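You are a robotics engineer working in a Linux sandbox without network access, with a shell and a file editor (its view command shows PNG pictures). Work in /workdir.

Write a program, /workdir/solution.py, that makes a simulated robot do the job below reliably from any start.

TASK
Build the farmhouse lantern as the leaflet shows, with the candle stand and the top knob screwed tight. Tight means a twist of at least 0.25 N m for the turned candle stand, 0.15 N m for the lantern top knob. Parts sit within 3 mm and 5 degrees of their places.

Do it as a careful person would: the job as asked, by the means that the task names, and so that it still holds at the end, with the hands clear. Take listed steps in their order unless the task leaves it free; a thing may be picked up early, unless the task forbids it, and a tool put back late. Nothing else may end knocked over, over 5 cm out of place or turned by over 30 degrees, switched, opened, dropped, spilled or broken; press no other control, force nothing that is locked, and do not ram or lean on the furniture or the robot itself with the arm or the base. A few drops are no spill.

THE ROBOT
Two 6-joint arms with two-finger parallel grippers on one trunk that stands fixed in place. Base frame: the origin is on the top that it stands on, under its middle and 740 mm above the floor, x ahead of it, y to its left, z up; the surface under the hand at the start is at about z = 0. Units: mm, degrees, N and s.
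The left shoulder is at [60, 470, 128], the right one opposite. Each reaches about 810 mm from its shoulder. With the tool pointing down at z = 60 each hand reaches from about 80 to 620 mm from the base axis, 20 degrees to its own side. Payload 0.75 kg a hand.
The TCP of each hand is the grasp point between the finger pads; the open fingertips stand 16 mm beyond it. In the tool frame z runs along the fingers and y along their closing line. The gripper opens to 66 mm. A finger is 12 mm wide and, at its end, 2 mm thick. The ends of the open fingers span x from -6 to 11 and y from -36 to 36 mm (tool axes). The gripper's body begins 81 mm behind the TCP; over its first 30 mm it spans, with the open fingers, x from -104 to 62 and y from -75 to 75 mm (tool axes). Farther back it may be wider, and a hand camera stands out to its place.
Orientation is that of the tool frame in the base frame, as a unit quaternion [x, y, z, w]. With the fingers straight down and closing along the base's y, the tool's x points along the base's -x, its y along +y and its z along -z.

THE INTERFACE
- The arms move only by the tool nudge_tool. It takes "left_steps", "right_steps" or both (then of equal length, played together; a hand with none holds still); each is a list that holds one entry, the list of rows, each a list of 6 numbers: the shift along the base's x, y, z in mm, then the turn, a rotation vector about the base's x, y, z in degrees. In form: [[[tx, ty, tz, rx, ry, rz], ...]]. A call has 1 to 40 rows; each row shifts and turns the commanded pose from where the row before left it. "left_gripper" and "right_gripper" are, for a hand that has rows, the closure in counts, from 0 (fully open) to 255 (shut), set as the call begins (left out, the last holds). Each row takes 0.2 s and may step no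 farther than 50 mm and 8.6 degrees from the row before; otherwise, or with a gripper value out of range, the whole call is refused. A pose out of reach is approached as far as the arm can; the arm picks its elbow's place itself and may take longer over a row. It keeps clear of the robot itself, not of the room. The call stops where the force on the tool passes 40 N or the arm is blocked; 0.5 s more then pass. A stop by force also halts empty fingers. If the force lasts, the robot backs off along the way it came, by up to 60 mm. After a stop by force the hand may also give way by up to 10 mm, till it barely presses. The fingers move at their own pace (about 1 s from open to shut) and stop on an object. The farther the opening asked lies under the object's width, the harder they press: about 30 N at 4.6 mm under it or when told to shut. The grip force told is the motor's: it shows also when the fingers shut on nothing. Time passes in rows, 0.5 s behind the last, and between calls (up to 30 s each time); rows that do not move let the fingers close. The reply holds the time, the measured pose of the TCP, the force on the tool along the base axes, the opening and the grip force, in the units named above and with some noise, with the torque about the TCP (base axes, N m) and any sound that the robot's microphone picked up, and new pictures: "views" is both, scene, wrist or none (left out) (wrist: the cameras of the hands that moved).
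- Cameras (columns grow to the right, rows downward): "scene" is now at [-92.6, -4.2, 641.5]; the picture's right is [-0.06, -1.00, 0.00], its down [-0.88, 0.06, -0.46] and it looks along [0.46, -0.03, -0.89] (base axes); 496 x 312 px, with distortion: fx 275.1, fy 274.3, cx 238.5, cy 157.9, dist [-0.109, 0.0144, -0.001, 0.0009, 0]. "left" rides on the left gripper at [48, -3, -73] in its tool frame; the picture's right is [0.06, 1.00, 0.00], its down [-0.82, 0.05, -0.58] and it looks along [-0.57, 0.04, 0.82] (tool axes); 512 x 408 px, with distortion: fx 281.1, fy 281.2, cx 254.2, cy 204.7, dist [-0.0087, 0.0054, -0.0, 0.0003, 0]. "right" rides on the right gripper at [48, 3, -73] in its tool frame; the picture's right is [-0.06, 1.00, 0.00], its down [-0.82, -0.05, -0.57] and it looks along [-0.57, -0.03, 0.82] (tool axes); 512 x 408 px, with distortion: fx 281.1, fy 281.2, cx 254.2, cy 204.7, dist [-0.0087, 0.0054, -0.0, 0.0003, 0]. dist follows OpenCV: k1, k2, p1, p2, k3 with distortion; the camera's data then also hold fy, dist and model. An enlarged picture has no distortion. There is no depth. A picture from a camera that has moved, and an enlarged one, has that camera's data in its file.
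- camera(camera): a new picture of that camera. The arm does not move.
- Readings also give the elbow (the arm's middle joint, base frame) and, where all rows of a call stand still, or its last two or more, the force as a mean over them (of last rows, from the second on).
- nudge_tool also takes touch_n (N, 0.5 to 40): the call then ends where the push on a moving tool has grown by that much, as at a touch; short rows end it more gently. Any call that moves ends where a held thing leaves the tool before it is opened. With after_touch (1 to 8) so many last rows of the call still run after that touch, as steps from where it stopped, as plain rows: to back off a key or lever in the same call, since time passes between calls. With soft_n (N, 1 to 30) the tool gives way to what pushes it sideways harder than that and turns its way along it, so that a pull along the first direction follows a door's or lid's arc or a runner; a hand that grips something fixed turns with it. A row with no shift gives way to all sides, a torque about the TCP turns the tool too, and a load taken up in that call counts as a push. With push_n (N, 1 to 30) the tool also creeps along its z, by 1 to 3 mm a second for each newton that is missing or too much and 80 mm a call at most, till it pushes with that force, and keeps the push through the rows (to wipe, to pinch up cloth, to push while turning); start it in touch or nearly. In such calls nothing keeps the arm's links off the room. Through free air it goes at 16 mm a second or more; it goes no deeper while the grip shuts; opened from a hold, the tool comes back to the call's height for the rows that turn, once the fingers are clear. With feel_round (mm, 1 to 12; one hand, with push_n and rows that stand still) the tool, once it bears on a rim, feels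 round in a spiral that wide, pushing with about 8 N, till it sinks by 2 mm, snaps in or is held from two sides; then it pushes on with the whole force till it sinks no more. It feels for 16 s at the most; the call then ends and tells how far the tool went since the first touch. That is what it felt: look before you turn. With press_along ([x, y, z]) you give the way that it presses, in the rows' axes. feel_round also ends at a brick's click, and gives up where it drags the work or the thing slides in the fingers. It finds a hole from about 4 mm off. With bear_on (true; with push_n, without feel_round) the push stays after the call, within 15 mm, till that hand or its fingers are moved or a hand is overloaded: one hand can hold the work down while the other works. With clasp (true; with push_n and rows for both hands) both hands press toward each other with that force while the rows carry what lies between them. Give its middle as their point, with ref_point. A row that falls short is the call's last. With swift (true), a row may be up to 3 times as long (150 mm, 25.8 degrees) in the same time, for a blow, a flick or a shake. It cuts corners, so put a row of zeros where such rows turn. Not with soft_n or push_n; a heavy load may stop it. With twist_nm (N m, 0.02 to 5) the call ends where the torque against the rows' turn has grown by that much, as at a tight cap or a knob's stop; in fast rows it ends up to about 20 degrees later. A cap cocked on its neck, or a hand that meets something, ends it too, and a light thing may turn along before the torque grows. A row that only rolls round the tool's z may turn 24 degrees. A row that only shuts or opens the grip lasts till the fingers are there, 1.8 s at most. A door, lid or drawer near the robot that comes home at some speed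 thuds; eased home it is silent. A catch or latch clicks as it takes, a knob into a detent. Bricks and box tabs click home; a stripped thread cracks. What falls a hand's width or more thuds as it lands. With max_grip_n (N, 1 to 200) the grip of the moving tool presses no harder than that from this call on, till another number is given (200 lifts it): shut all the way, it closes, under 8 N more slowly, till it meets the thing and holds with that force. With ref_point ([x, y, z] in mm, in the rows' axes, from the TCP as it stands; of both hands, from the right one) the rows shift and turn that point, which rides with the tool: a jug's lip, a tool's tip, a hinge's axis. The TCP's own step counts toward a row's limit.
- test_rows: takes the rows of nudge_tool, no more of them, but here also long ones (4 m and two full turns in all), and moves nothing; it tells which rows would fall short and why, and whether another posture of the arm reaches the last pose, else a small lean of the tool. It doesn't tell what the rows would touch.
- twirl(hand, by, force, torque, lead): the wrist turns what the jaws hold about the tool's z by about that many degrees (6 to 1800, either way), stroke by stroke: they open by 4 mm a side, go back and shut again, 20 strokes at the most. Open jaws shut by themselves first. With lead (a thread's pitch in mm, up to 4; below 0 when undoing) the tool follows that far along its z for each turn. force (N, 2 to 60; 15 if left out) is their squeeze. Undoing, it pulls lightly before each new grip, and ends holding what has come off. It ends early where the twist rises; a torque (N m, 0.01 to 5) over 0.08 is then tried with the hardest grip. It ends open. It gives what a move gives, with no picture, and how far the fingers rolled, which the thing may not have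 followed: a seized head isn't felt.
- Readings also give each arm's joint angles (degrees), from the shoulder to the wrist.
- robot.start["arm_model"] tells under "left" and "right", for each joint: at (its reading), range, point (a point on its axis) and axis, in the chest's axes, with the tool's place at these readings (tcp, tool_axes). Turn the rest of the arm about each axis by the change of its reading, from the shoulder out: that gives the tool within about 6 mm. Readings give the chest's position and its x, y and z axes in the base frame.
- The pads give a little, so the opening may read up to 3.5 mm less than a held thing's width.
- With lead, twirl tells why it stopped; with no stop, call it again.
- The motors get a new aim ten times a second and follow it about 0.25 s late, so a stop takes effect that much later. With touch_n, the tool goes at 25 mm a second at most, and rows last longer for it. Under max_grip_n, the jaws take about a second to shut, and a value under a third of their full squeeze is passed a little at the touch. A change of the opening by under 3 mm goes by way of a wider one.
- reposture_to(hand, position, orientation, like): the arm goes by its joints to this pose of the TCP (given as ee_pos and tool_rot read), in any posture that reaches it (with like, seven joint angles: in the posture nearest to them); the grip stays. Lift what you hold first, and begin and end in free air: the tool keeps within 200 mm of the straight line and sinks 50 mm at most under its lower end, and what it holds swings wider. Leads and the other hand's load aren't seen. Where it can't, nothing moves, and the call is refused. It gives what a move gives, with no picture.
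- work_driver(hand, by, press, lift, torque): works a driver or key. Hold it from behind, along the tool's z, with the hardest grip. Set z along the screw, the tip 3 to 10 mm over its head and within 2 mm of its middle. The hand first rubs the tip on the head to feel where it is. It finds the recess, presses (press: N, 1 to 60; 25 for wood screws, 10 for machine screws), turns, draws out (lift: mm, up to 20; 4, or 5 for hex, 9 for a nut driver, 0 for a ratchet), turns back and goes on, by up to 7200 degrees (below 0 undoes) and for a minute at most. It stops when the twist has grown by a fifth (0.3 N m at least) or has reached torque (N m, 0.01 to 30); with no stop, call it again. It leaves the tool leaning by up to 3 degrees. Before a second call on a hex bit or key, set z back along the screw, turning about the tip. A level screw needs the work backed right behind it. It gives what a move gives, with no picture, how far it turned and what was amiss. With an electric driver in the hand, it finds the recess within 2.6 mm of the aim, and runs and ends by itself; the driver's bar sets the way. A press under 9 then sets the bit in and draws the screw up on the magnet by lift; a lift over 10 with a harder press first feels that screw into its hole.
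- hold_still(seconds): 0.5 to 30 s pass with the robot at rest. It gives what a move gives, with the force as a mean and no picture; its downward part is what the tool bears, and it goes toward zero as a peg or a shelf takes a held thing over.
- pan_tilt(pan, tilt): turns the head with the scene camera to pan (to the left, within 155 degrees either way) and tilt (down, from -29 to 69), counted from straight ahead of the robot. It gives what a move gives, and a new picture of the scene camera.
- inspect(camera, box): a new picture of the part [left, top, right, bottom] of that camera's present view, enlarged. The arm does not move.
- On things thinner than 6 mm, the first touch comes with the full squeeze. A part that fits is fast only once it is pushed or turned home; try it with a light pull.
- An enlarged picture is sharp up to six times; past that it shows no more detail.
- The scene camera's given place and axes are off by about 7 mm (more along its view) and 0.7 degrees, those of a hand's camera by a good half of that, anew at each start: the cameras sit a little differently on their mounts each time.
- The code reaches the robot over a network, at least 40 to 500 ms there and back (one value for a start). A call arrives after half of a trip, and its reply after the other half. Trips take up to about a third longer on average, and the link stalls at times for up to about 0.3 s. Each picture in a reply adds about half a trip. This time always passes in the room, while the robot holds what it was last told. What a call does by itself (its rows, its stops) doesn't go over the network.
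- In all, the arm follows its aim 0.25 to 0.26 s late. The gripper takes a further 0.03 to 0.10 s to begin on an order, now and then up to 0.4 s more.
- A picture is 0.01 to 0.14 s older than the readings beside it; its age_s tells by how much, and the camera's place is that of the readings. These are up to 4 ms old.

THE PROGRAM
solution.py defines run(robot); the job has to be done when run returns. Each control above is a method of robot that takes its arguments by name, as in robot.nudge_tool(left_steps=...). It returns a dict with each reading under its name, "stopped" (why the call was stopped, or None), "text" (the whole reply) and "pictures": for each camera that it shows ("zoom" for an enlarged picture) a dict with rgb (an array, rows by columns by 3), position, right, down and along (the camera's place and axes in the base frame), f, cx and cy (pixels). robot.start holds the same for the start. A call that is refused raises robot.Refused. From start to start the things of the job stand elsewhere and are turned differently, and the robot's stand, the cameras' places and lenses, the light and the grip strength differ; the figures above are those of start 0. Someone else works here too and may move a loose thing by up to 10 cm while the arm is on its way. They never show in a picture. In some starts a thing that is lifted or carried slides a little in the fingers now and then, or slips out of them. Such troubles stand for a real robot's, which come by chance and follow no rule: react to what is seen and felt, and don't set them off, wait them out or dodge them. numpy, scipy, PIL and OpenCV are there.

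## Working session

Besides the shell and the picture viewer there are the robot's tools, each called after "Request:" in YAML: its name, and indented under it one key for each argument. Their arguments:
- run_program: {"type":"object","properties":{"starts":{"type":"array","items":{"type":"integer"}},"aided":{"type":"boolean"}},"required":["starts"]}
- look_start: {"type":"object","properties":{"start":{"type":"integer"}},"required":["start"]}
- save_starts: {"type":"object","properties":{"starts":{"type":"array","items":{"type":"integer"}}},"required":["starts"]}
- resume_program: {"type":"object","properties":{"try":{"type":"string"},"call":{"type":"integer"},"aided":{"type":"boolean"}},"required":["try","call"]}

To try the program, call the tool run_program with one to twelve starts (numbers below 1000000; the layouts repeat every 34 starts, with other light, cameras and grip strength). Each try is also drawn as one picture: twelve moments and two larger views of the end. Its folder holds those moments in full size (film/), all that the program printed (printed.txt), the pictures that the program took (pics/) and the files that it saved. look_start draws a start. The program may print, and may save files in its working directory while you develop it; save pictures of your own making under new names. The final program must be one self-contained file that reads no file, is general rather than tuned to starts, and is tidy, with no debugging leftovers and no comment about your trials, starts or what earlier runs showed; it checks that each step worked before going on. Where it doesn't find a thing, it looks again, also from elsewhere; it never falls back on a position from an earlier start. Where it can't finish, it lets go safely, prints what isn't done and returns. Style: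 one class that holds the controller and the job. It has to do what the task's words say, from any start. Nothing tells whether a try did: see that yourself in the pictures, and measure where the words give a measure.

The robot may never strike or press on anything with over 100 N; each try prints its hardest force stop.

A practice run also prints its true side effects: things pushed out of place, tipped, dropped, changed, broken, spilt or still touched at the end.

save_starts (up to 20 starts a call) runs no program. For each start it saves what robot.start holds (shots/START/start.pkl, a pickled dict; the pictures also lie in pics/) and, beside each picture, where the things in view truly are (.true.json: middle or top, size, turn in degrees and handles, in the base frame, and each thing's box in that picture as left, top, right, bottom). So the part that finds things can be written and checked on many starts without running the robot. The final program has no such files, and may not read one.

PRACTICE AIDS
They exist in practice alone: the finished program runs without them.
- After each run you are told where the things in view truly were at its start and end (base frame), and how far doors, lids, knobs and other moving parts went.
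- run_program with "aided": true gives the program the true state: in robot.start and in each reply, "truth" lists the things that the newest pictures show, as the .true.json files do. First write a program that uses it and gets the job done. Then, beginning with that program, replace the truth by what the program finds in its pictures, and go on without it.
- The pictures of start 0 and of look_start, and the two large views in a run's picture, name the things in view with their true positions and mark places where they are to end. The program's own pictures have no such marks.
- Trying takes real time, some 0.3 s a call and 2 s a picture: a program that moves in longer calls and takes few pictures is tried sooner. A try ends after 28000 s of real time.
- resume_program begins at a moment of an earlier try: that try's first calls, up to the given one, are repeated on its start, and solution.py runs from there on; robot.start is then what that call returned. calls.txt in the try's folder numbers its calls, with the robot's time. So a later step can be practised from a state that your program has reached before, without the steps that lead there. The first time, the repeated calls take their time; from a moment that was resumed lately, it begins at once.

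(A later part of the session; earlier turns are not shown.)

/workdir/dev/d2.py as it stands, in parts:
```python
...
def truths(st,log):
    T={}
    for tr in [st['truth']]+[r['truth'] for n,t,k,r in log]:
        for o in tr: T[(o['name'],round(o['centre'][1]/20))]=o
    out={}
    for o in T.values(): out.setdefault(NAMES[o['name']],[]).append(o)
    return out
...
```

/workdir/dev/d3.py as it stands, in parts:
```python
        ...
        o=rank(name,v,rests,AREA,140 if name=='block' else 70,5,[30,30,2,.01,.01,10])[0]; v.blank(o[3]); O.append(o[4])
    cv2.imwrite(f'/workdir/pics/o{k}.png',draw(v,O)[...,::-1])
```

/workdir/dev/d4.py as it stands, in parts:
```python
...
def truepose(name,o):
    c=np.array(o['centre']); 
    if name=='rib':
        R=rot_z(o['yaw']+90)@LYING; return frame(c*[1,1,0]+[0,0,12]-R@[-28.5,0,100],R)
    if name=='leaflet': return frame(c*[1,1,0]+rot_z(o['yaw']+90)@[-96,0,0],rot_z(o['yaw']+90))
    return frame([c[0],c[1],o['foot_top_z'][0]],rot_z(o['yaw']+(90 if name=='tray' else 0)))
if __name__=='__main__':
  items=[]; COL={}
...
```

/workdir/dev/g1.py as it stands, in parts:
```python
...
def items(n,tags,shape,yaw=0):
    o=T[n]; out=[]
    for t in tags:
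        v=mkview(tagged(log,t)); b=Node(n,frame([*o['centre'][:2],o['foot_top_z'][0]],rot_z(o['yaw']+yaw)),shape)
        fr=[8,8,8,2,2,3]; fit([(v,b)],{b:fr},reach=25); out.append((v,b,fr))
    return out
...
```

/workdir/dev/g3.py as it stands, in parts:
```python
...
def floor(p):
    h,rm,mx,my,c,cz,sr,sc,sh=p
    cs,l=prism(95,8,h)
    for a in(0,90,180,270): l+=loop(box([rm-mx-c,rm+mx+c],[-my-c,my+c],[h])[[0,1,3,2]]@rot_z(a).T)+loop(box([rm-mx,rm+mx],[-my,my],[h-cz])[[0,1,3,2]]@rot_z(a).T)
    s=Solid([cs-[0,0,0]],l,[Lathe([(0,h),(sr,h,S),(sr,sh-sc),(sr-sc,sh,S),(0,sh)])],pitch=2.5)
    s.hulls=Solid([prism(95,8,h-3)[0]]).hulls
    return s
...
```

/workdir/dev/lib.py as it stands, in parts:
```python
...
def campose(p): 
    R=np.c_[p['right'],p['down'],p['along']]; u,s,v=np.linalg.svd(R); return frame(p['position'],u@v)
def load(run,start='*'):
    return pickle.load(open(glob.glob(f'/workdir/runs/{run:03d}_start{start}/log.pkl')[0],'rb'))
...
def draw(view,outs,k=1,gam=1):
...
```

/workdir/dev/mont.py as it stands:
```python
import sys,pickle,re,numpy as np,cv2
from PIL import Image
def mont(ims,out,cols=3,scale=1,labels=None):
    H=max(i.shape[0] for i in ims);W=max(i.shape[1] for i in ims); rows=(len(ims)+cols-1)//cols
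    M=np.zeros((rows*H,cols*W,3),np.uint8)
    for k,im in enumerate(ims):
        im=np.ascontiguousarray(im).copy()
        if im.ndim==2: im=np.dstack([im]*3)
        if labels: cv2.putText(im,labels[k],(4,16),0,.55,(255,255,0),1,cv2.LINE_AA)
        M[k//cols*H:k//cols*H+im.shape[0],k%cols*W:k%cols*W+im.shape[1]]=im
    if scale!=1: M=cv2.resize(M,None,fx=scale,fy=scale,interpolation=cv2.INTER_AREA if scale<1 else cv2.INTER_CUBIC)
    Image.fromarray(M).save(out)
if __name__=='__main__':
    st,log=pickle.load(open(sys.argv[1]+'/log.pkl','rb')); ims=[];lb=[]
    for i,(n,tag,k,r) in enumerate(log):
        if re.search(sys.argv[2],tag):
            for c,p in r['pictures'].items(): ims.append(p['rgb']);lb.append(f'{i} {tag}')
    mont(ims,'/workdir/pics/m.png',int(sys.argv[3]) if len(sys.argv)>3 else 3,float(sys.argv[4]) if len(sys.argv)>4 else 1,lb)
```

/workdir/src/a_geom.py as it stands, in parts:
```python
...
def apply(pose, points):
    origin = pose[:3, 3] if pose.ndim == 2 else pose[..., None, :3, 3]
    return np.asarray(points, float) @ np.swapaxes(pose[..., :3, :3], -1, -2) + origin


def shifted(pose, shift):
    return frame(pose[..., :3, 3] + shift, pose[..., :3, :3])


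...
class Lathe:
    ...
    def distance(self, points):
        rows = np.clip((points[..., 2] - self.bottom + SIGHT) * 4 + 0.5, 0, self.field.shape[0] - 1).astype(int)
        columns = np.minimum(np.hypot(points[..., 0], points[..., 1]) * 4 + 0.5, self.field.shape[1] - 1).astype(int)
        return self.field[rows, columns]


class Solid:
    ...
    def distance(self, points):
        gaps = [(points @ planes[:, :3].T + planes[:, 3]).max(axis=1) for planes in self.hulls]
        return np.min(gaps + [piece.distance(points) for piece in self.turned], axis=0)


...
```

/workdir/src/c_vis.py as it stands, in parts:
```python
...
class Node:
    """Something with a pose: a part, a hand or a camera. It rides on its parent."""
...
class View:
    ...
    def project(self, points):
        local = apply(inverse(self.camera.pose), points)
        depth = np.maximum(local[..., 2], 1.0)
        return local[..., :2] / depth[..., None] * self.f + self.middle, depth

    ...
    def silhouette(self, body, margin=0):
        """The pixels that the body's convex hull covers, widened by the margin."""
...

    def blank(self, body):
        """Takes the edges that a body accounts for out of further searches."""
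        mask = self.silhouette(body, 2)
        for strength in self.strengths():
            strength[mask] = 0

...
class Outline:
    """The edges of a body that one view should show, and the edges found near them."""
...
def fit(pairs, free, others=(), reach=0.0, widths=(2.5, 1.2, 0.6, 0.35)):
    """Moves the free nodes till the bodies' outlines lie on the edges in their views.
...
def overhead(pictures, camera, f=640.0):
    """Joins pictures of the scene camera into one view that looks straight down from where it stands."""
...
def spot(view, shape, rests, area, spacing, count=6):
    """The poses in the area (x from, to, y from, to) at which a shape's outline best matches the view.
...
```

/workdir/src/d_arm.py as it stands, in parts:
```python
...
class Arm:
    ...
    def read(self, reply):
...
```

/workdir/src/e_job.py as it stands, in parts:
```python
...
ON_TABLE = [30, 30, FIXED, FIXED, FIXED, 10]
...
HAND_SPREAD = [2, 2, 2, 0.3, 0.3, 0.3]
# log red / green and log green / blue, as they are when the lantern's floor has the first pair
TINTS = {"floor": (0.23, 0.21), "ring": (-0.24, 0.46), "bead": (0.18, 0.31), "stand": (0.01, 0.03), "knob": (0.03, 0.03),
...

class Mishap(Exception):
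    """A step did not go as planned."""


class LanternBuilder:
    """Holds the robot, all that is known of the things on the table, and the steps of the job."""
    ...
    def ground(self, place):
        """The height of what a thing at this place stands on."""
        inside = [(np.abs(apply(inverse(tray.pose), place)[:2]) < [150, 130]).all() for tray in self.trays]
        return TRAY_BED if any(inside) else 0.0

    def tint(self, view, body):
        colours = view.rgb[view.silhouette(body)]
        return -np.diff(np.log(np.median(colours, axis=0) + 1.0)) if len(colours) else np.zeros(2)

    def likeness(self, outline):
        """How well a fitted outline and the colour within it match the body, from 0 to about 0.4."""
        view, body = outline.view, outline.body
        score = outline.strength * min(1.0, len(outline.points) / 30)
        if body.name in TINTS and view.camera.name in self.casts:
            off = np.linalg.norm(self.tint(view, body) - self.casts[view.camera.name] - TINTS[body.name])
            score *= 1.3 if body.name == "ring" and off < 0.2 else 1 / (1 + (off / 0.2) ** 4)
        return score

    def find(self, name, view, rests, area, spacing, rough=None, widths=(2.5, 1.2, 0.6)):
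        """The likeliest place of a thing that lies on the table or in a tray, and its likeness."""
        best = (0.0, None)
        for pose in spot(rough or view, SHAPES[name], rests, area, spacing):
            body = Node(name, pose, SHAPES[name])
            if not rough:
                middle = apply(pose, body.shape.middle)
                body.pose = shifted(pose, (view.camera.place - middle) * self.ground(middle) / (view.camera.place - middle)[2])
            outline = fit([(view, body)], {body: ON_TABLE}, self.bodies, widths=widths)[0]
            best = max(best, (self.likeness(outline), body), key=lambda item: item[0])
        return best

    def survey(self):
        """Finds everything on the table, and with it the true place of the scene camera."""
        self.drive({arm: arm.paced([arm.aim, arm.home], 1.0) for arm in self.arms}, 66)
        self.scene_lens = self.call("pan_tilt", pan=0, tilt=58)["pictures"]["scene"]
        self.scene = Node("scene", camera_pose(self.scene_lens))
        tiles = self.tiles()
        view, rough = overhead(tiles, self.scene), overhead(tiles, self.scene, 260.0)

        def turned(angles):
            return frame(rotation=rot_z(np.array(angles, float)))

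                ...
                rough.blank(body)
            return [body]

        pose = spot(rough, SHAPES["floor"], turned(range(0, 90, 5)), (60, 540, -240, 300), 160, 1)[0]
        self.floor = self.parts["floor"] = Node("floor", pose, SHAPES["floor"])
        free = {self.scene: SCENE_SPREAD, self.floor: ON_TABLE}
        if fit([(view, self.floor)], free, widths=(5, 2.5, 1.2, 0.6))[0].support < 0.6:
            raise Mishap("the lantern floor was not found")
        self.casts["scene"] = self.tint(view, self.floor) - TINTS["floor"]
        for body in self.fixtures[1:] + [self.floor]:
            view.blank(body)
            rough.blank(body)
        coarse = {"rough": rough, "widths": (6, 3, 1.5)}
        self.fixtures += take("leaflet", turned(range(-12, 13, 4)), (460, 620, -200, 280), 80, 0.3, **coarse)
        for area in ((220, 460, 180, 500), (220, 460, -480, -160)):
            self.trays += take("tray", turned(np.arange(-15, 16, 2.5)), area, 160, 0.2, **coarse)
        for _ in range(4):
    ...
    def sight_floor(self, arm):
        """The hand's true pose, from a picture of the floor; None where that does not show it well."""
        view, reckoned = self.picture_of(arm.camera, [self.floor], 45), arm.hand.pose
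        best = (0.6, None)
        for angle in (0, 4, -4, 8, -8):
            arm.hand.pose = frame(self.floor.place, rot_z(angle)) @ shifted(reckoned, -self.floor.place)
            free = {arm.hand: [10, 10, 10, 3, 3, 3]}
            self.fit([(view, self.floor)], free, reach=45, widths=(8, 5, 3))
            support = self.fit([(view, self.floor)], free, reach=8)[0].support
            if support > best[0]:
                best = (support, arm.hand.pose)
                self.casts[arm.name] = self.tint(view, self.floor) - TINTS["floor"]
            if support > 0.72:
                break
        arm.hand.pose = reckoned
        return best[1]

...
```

```bash
cd /workdir/dev && cat > t1.py <<'E'
from d4 import *
class Replay:
    def __init__(s,st,log): s.start=st; s.log=log; s.t=[r for n,t,k,r in log if t=='tile']
    def nudge_tool(s,**k): return s.log[1][3]
    def pan_tilt(s,**k): return s.log[2][3]
    def inspect(s,**k): return s.t.pop(0)
if __name__=='__main__':
 for k in map(int,sys.argv[1:]):
    st,log=load(8,k); T=truths(st,log); b=LanternBuilder(Replay(st,log)); t=time.time(); sc=[]
    f0=b.find
    def f(*a,**kw): r=f0(*a,**kw); sc.append('%s %.2f'%(a[0][:3],r[0])); return r
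    b.find=f; v=b.survey(); off=b.floor.place-truepose('floor',T['floor'][0])[:3,3]
    print(k,'%.0fs'%(time.time()-t),' '.join(sc[7:])); print('   ',off.round(0),' '.join('%s %.0f'%(x.name[:3],min(np.linalg.norm(x.place-off-truepose(x.name,o)[:3,3]) for o in T[x.name])) for x in b.bodies if x.name in T))
    im=draw(v,[Outline(v,x) for x in b.bodies if x.name!='pole'])
    for n in T:
        if n in('tray','leaflet','rib'): continue
        u=v.project(truepose(n,T[n][0])[:3,3]+off)[0]; cv2.putText(im,n,(int(u[0])+10,int(u[1])+25),0,.5,(255,255,0),1,cv2.LINE_AA)
    cv2.imwrite(f'/workdir/pics/o{k}.png',im[...,::-1])
E
(python3 t1.py 4 5 > a.txt 2>&1 &) ; python3 t1.py 6 > b.txt 2>&1; sleep 16; cat a.txt b.txt
```

```text
4 19s sta 0.34 roo 0.41 blo 0.37 vot 0.32 dis 0.28 chi 0.31 rin 0.24 kno 0.28 bea 0.26
    [-6.  3.  0.] lea 2 tra 3 tra 6 rib 1 rib 1 rib 1 rib 1 flo 0 sta 4 roo 3 blo 2 vot 5 dis 2 chi 2 rin 4 kno 0 bea 506
5 13s sta 0.34 roo 0.41 blo 0.36 vot 0.33 dis 0.29 chi 0.34 rin 0.23 kno 0.16 bea 0.25
    [ 5. -4.  0.] lea 5 tra 11 tra 9 rib 1 rib 2 rib 3 rib 4 flo 0 sta 8 roo 7 blo 5 vot 4 dis 5 chi 10 rin 8 kno 671 bea 397
6 16s sta 0.37 roo 0.41 blo 0.36 vot 0.28 dis 0.29 chi 0.31 rin 0.22 kno 0.32 bea 0.21
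    [11. -6.  0.] lea 3 tra 8 tra 14 rib 3 rib 3 rib 3 rib 4 flo 0 sta 5 roo 5 blo 3 vot 362 dis 3 chi 3 rin 8 kno 239 bea 5
```

View /workdir/pics/o5.png

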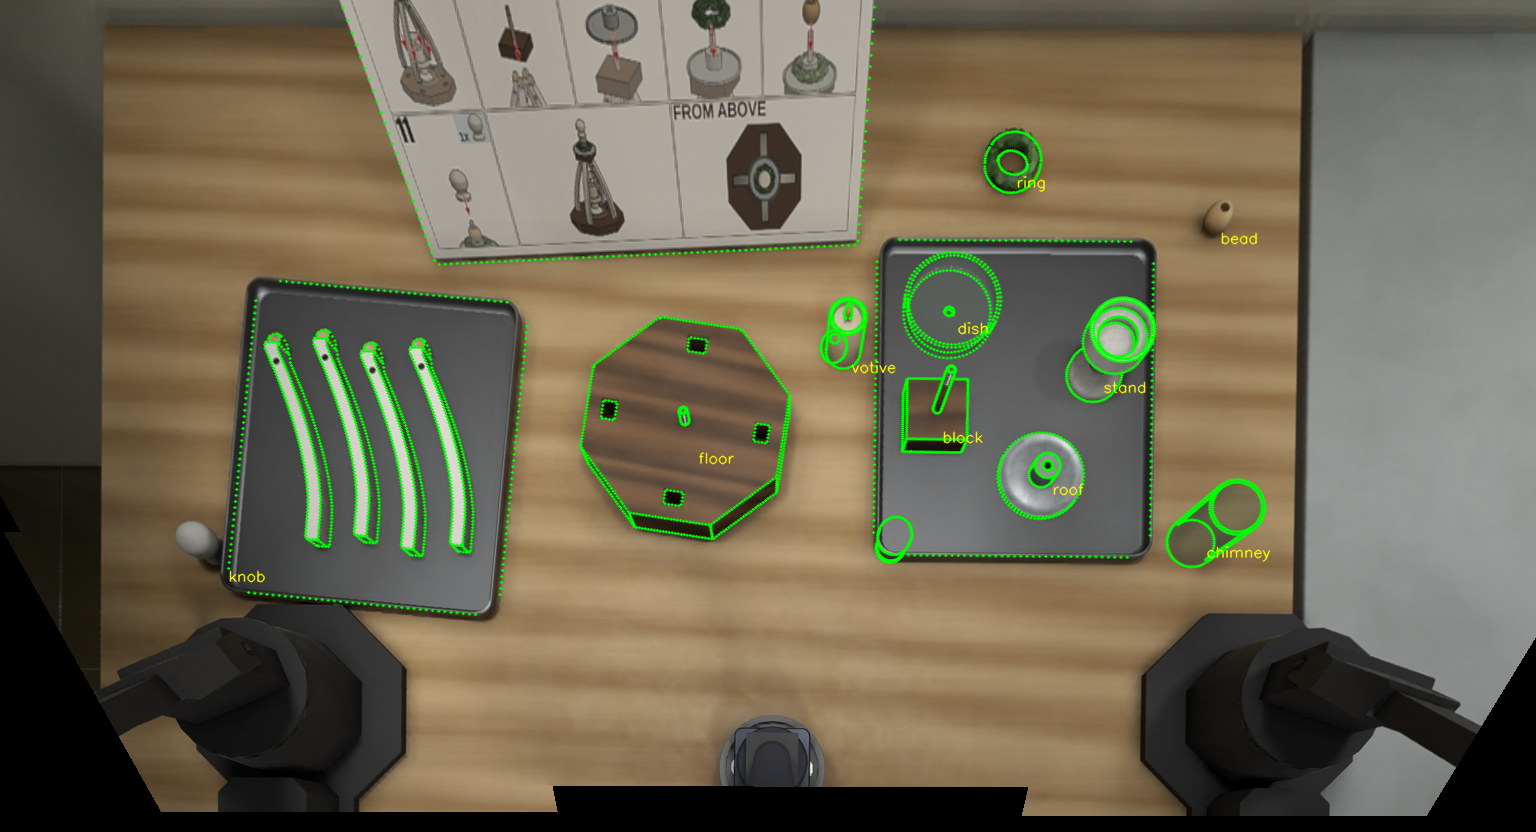

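View /workdir/pics/o6.png

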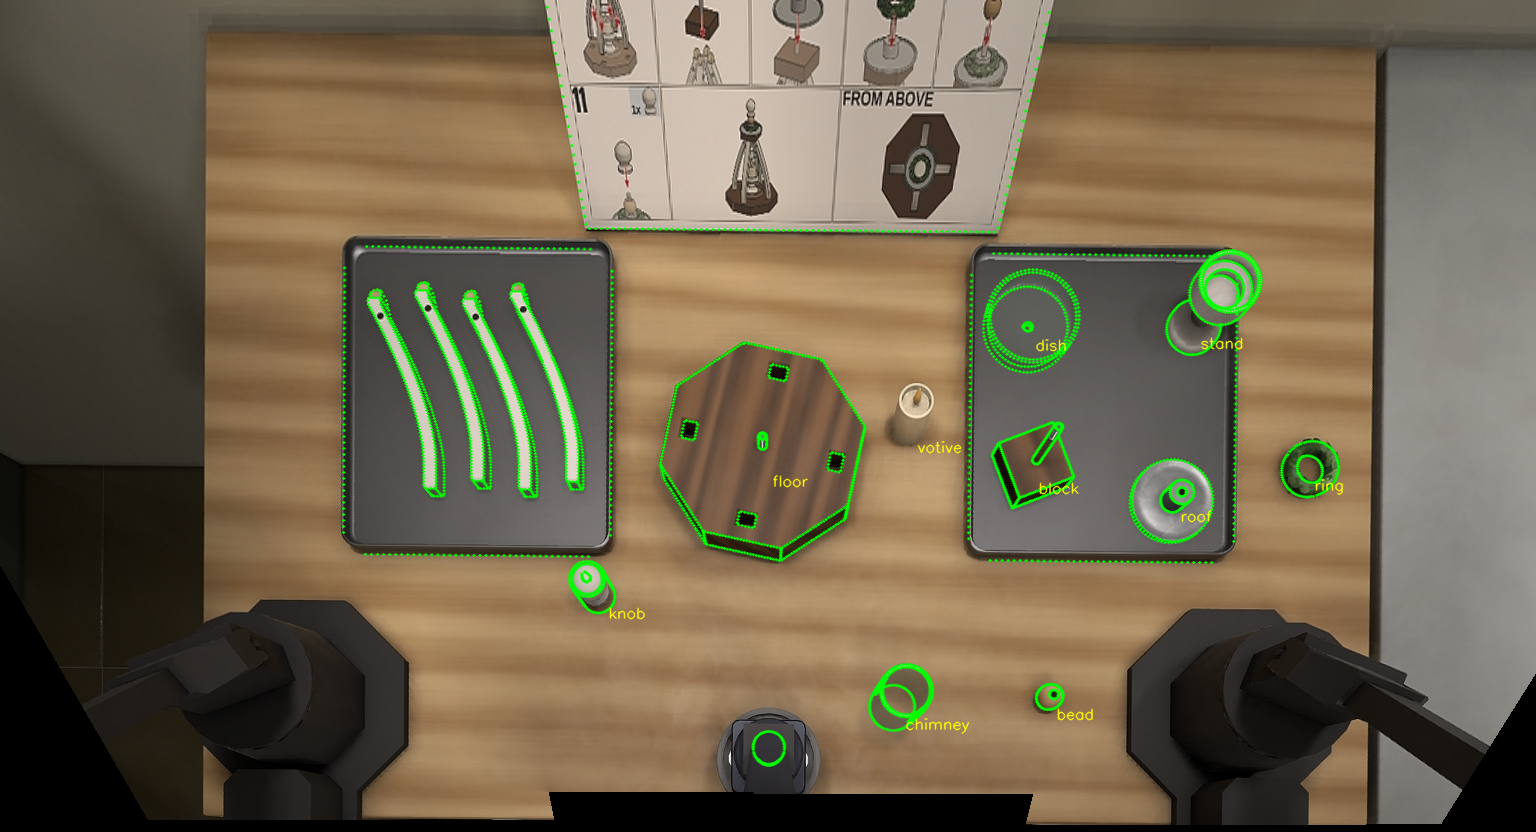

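```bash
cd /workdir/dev && cat > t3.py <<'E'
from t1 import *
rows={}
for k in (0,1,4,5,6,7,8,11,14):
    st,log=load(8,k); P=[r['pictures']['zoom'] for n,t,kk,r in log if t=='tile']; T=truths(st,log)
    cam=Node('scene',campose(P[0])); v=overhead(P,cam)
    B=[Node(n,truepose(n,o),SHAPES[n]) for n in T for o in T[n]]
    fl=[b for b in B if b.name=='floor'][0]
    fit([(v,fl)],{cam:[7,7,15,.7,.7,.7]},reach=25,widths=(5,2.5,1.2))
    use=[b for b in B if b.name in('floor','rib','block','roof','stand','dish','votive')]
    FR={b:[1,1,.2,.01,.01,1] for b in use}; FR[cam]=[7,7,15,.7,.7,.7]
    fit([(v,b) for b in use],FR,widths=(8,5,2.5,1.2,.6,.35))
    def tint(b):
        c=v.rgb[v.silhouette(b)].astype(float); s=c.sum(1); c=c[s>=np.percentile(s,60)]; c=np.log(np.median(c,axis=0)+1); return np.r_[-np.diff(c),c.mean()]
    t0=tint(fl)
    for b in B:
        if b.name in('tray','leaflet'): continue
        o=fit([(v,b)],{b:ON_TABLE},widths=(1.2,.6))[0]
        rows.setdefault(b.name,[]).append(np.r_[o.strength,o.support,tint(b)-(t0 if b is not fl else 0)])
    c=np.log(np.median(v.rgb[60:200,150:300].reshape(-1,3),axis=0)+1.);rows.setdefault('table',[]).append(np.r_[0,0,np.r_[-np.diff(c),c.mean()]-t0])
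for n,c in rows.items():
    c=np.array(c); print(n.ljust(8),c.mean(0),c.min(0),c.max(0))
E
python3 t3.py
```

```text
floor    [0.38 0.89 0.27 0.31 4.57] [0.37 0.84 0.2  0.26 4.54] [0.4  0.93 0.3  0.36 4.61]
dish     [ 0.29  0.73 -0.29 -0.22  0.02] [ 0.26  0.7  -0.32 -0.25 -0.1 ] [ 0.31  0.77 -0.16 -0.05  0.29]
votive   [ 0.32  0.84 -0.19 -0.12  0.59] [ 0.28  0.71 -0.21 -0.14  0.4 ] [ 0.35  0.91 -0.18 -0.09  0.68]
chimney  [ 0.31  0.75 -0.16  0.    0.06] [ 0.26  0.67 -0.19 -0.03 -0.08] [ 0.35  0.81 -0.12  0.03  0.16]
rib      [ 0.41  0.89 -0.24 -0.24  0.8 ] [ 0.36  0.73 -0.25 -0.26  0.71] [ 0.44  0.97 -0.24 -0.23  0.86]
block    [ 0.36  0.91 -0.04 -0.03 -0.13] [ 0.35  0.84 -0.05 -0.08 -0.16] [ 0.37  0.94 -0.02 -0.   -0.09]
roof     [ 0.39  0.89 -0.28 -0.29  0.49] [ 0.37  0.81 -0.28 -0.3   0.39] [ 0.42  0.93 -0.27 -0.28  0.63]
ring     [ 0.21  0.56 -0.3   0.08 -0.01] [ 0.15  0.4  -0.37 -0.08 -0.23] [ 0.27  0.7  -0.24  0.24  0.11]
bead     [ 0.22  0.57 -0.1   0.03  0.38] [ 0.17  0.49 -0.11  0.01  0.25] [ 0.29  0.64 -0.08  0.06  0.49]
stand    [ 0.35  0.83 -0.24 -0.24  0.63] [ 0.34  0.8  -0.25 -0.25  0.54] [ 0.36  0.84 -0.23 -0.23  0.74]
knob     [ 0.28  0.6  -0.24 -0.23  0.6 ] [ 0.16  0.41 -0.25 -0.25  0.38] [ 0.33  0.78 -0.23 -0.22  0.75]
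table    [ 0.    0.   -0.05  0.06  0.05] [ 0.    0.   -0.06 -0.06 -0.05] [ 0.    0.   -0.03  0.09  0.14]
```

```bash
cd /workdir && python3 - <<'E'
s=open('src/e_job.py').read()
a=s.index('# log red / green'); b=s.index('class Mishap')
s=s[:a]+'''# log red / green, log green / blue and log brightness, less those of the lantern's floor; then how far they may be off
TINTS = {"votive": (-0.19, -0.12, 0.59, 0.09), "block": (-0.04, -0.03, -0.13, 0.12), "roof": (-0.28, -0.29, 0.49, 0.12),
         "ring": (-0.3, 0.08, 0.0, 0.22), "bead": (-0.1, 0.03, 0.38, 0.09), "stand": (-0.24, -0.24, 0.63, 0.1),
         "knob": (-0.24, -0.23, 0.6, 0.09), "rib": (-0.24, -0.24, 0.8, 0.15)}


'''+s[b:]
a=s.index('    def tint(self'); b=s.index('    def survey(self')
s=s[:a]+'''    def likeness(self, outline):
        """How well a fitted outline and the colour within it match the body, from 0 to about 0.4."""
        view, body = outline.view, outline.body
        score = outline.strength * min(1.0, len(outline.points) / 30)
        if body.name in TINTS and view.camera.name in self.casts:
            *tint, leeway = TINTS[body.name]
            off = np.linalg.norm((view.tint(body) - self.casts[view.camera.name] - tint) * [1, 1, 0.3])
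            score *= 1.2 / (1 + (off / leeway / (1 if view.camera.name == "scene" else 2)) ** 4)
        return score

    def crowded(self, body):
        """Whether the body would stand where something else is."""
        points = apply(body.pose, body.shape.middle + (body.shape.cloud - body.shape.middle) * 0.5)
        points = np.vstack([points, points * [1, 1, 0] + 9 * UP])
        return any(other.shape.distance(apply(inverse(other.pose), points)).min() < -1
                   for other in self.bodies if other.name != body.name or other.name == "rib")

    def find(self, name, view, rests, area, spacing, rough=None, widths=(2.5, 1.2, 0.6)):
        """The likeliest place of a thing that lies on the table or in a tray, and its likeness."""
        best = (0.0, None)
        for pose in spot(rough or view, SHAPES[name], rests, area, spacing, 20 if name in ("knob", "bead") else 6):
            body = Node(name, pose, SHAPES[name])
            if not rough:
                middle = apply(pose, body.shape.middle)
                body.pose = shifted(pose, (view.camera.place - middle) * self.ground(middle) / (view.camera.place - middle)[2])
            likeness = self.likeness(fit([(view, body)], {body: ON_TABLE}, widths=widths)[0])
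            if likeness > best[0] and (rough or not self.crowded(body)):
                best = (likeness, body)
        return best

'''+s[b:]
s=s.replace('self.casts["scene"] = self.tint(view, self.floor) - TINTS["floor"]','self.casts["scene"] = view.tint(self.floor)')
s=s.replace('self.casts[arm.name] = self.tint(view, self.floor) - TINTS["floor"]','self.casts[arm.name] = view.tint(self.floor)')
open('src/e_job.py','w').write(s)
s=open('src/c_vis.py').read()
s=s.replace('''    def blank(self, body):''','''    def tint(self, body):
        """Log red / green, log green / blue and log brightness of the brighter pixels that the body covers."""
        colours = self.rgb[self.silhouette(body)].astype(float)
        if not len(colours):
            return np.zeros(3)
        logs = np.log(np.median(colours[np.argsort(colours.sum(axis=1))[int(0.6 * len(colours)):]], axis=0) + 1)
        return np.r_[-np.diff(logs), logs.mean()]

    def blank(self, body):''')
open('src/c_vis.py','w').write(s)
E
cd dev; (python3 t1.py 0 1 4 5 > a.txt 2>&1 &) ; python3 t1.py 6 7 8 11 14 > b.txt 2>&1; sleep 2; cat a.txt b.txt
```

```text
0 15s sta 0.41 roo 0.49 blo 0.44 vot 0.40 dis 0.27 chi 0.32 rin 0.27 kno 0.31 bea 0.22
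    [ 5. -1.  0.] tra 9 tra 13 rib 0 rib 0 rib 1 rib 1 flo 0 sta 7 roo 4 blo 2 vot 4 dis 6 chi 5 rin 4 kno 1 bea 2
1 16s sta 0.42 roo 0.44 blo 0.45 vot 0.42 dis 0.29 chi 0.28 rin 0.26 kno 0.37 bea 0.25
    [-2. -6.  0.] tra 8 tra 7 rib 5 rib 5 rib 6 rib 7 flo 0 sta 3 roo 5 blo 2 vot 3 dis 2 chi 1 rin 4 kno 5 bea 4
4 13s sta 0.41 roo 0.50 blo 0.45 vot 0.37 dis 0.28 chi 0.31 rin 0.22 kno 0.34 bea 0.25
    [-6.  3.  0.] lea 2 tra 3 tra 6 rib 1 rib 1 rib 1 rib 1 flo 0 sta 4 roo 3 blo 2 vot 5 dis 2 chi 2 rin 4 kno 0 bea 4
5 13s sta 0.41 roo 0.49 blo 0.43 vot 0.40 dis 0.29 chi 0.34 rin 0.16 kno 0.14 bea 0.22
    [ 5. -4.  0.] lea 5 tra 11 tra 9 rib 1 rib 2 rib 3 rib 4 flo 0 sta 8 roo 7 blo 5 vot 4 dis 5 chi 10 rin 8 bea 10
6 17s sta 0.44 roo 0.49 blo 0.43 vot 0.33 dis 0.29 chi 0.31 rin 0.19 kno 0.36 bea 0.25
    [11. -6.  0.] lea 3 tra 8 tra 14 rib 3 rib 3 rib 3 rib 4 flo 0 sta 5 roo 5 blo 3 vot 2 dis 3 chi 3 rin 8 kno 3 bea 5
7 16s sta 0.42 roo 0.45 blo 0.44 vot 0.27 dis 0.29 chi 0.26 rin 0.27 kno 0.32 bea 0.24
    [ 2. -4.  0.] tra 4 tra 12 rib 2 rib 2 rib 2 rib 2 flo 0 sta 3 roo 2 blo 1 vot 3 dis 2 chi 1 rin 2 kno 2 bea 2
8 12s sta 0.40 roo 0.46 blo 0.42 vot 0.40 dis 0.26 chi 0.33 rin 0.19 kno 0.29 bea 0.20
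    [15. -2.  0.] lea 2 tra 6 tra 2 rib 3 rib 4 rib 3 rib 3 flo 0 sta 2 roo 1 blo 2 vot 1 dis 1 chi 1 rin 2 kno 5 bea 2
11 13s sta 0.41 roo 0.44 blo 0.43 vot 0.42 dis 0.29 chi 0.35 rin 0.28 kno 0.38 bea 0.31
    [-6.  3.  0.] tra 3 tra 13 rib 1 rib 1 rib 1 rib 1 flo 0 sta 4 roo 3 blo 3 vot 3 dis 3 chi 4 rin 2 kno 1 bea 3
14 12s sta 0.42 roo 0.44 blo 0.42 vot 0.39 dis 0.30 chi 0.30 rin 0.32 kno 0.30 bea 0.34
    [-3.  6.  0.] lea 6 tra 2 tra 15 rib 2 rib 3 rib 2 rib 3 flo 0 sta 4 roo 9 blo 3 vot 9 dis 6 chi 4 rin 3 kno 5 bea 6
```

```bash
cd /workdir && df -h /workdir | tail -1; python3 - <<'E'
import sys; sys.path.insert(0,'dev')
from lib import *
st,log=load(8,0)
for o in st['truth'][:9]: print(o)
r=log[1][3]; print(r['text']); print(r.keys())
print(log[3][3].keys(), log[3][3]['text'], log[3][3]['pictures']['zoom'].keys())
E
head -5 runs/008_start0/calls.txt | cut -c1-200; ls runs/008_start0/pics | head; cat runs/008_start0/printed.txt | head
```

```text
/dev/vda        252G  1.8G   80G   3% /
{'name': 'lantern floor', 'centre': [384.0, 6.0, 22.0], 'size': [190.0, 190.0, 43.0], 'yaw': -89.0, 'tilt': 0, 'foot_top_z': [0.0, 43.0]}
{'name': 'small glass dish', 'centre': [473.0, -357.0, 12.0], 'size': [92.0, 92.0, 16.0], 'yaw': 169.0, 'tilt': 0, 'foot_top_z': [4.0, 20.0]}
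{'name': 'flameless votive', 'centre': [471.0, -130.0, 29.0], 'size': [34.0, 34.0, 57.0], 'yaw': 153.0, 'tilt': 0, 'foot_top_z': [0.0, 57.0]}
{'name': 'glass chimney', 'centre': [237.0, -446.0, 31.0], 'size': [49.0, 49.0, 62.0], 'yaw': -175.0, 'tilt': 0, 'foot_top_z': [0.0, 62.0]}
{'name': 'lantern rib', 'centre': [317.0, 451.0, 13.0], 'size': [69.0, 17.0, 200.0], 'yaw': -93.0, 'tilt': 90, 'foot_top_z': [4.0, 21.0]}
{'name': 'lantern rib', 'centre': [323.0, 403.0, 13.0], 'size': [69.0, 17.0, 200.0], 'yaw': -93.0, 'tilt': 90, 'foot_top_z': [4.0, 21.0]}
{'name': 'lantern rib', 'centre': [312.0, 357.0, 13.0], 'size': [69.0, 17.0, 200.0], 'yaw': -93.0, 'tilt': 90, 'foot_top_z': [4.0, 21.0]}
{'name': 'lantern rib', 'centre': [318.0, 310.0, 13.0], 'size': [69.0, 17.0, 200.0], 'yaw': -93.0, 'tilt': 90, 'foot_top_z': [4.0, 21.0]}
{'name': 'lantern crown block', 'centre': [350.0, -205.0, 38.0], 'size': [58.0, 58.0, 68.0], 'yaw': -90.0, 'tilt': 0, 'foot_top_z': [4.0, 72.0]}
time_s: 4.1
left_ee_pos: [230.2, 520.6, 333.1]
left_tool_rot: [0.0, 0.996, 0.0, 0.093]
left_contact_force: [1.7, 0.5, 3.1]
left_torque: [-0.03, -0.02, -0.04]
left_grip_width: 65.8
left_gripper_force: 0.1
left_joint angles: [-20.8, -36.5, 0.0, 101.9, 3.9, 104.6, -19.5]
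left_elbow: [-62.9, 423.5, 404.7]
right_ee_pos: [231.4, -520.8, 332.3]
right_tool_rot: [0.001, 0.996, 0.003, 0.086]
right_contact_force: [1.9, 0.4, 3.6]
right_torque: [-0.05, 0.01, -0.04]
right_grip_width: 65.7
right_gripper_force: 0.1
right_joint angles: [-20.6, -35.7, 0.0, 101.6, 3.8, 105.1, -19.4]
right_elbow: [-60.3, -425.9, 404.8]
right joints allow a turn about the tool's z of: [190.0, -150.0]
chest position: [-0.2, -0.1, 128.0]
chest axes: [[1.0, 0.0, 0.0], [0.0, 1.0, 0.0], [0.0, 0.0, 1.0]]
head pan, tilt: [-3.6, 62.4]
dict_keys(['stopped', 'text', 'time_s', 'left_ee_pos', 'left_tool_rot', 'left_contact_force', 'left_torque', 'left_grip_width', 'left_gripper_force', 'left_joint angles', 'left_elbow', 'right_ee_pos', 'right_tool_rot', 'right_contact_force', 'right_torque', 'right_grip_width', 'right_gripper_force', 'right_joint angles', 'right_elbow', "right joints allow a turn about the tool's z of", 'chest position', 'chest axes', 'head pan, tilt', 'truth', 'pictures'])
dict_keys(['stopped', 'text', '2.84 times; it has an f, cx and cy of its own', 'truth', 'pictures']) 2.84 times; it has an f, cx and cy of its own dict_keys(['position', 'right', 'down', 'along', 'f', 'cx', 'cy', 'age_s', 'rgb'])
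1 2.1 s nudge_tool
2 4.1 s nudge_tool
3 5.4 s pan_tilt
4 5.8 s inspect
5 6.3 s inspect
000_left.json
000_left.png
000_right.json
000_right.png
000_scene.json
000_scene.png
003_scene.json
003_scene.png
004_zoom.json
004_zoom.png
```

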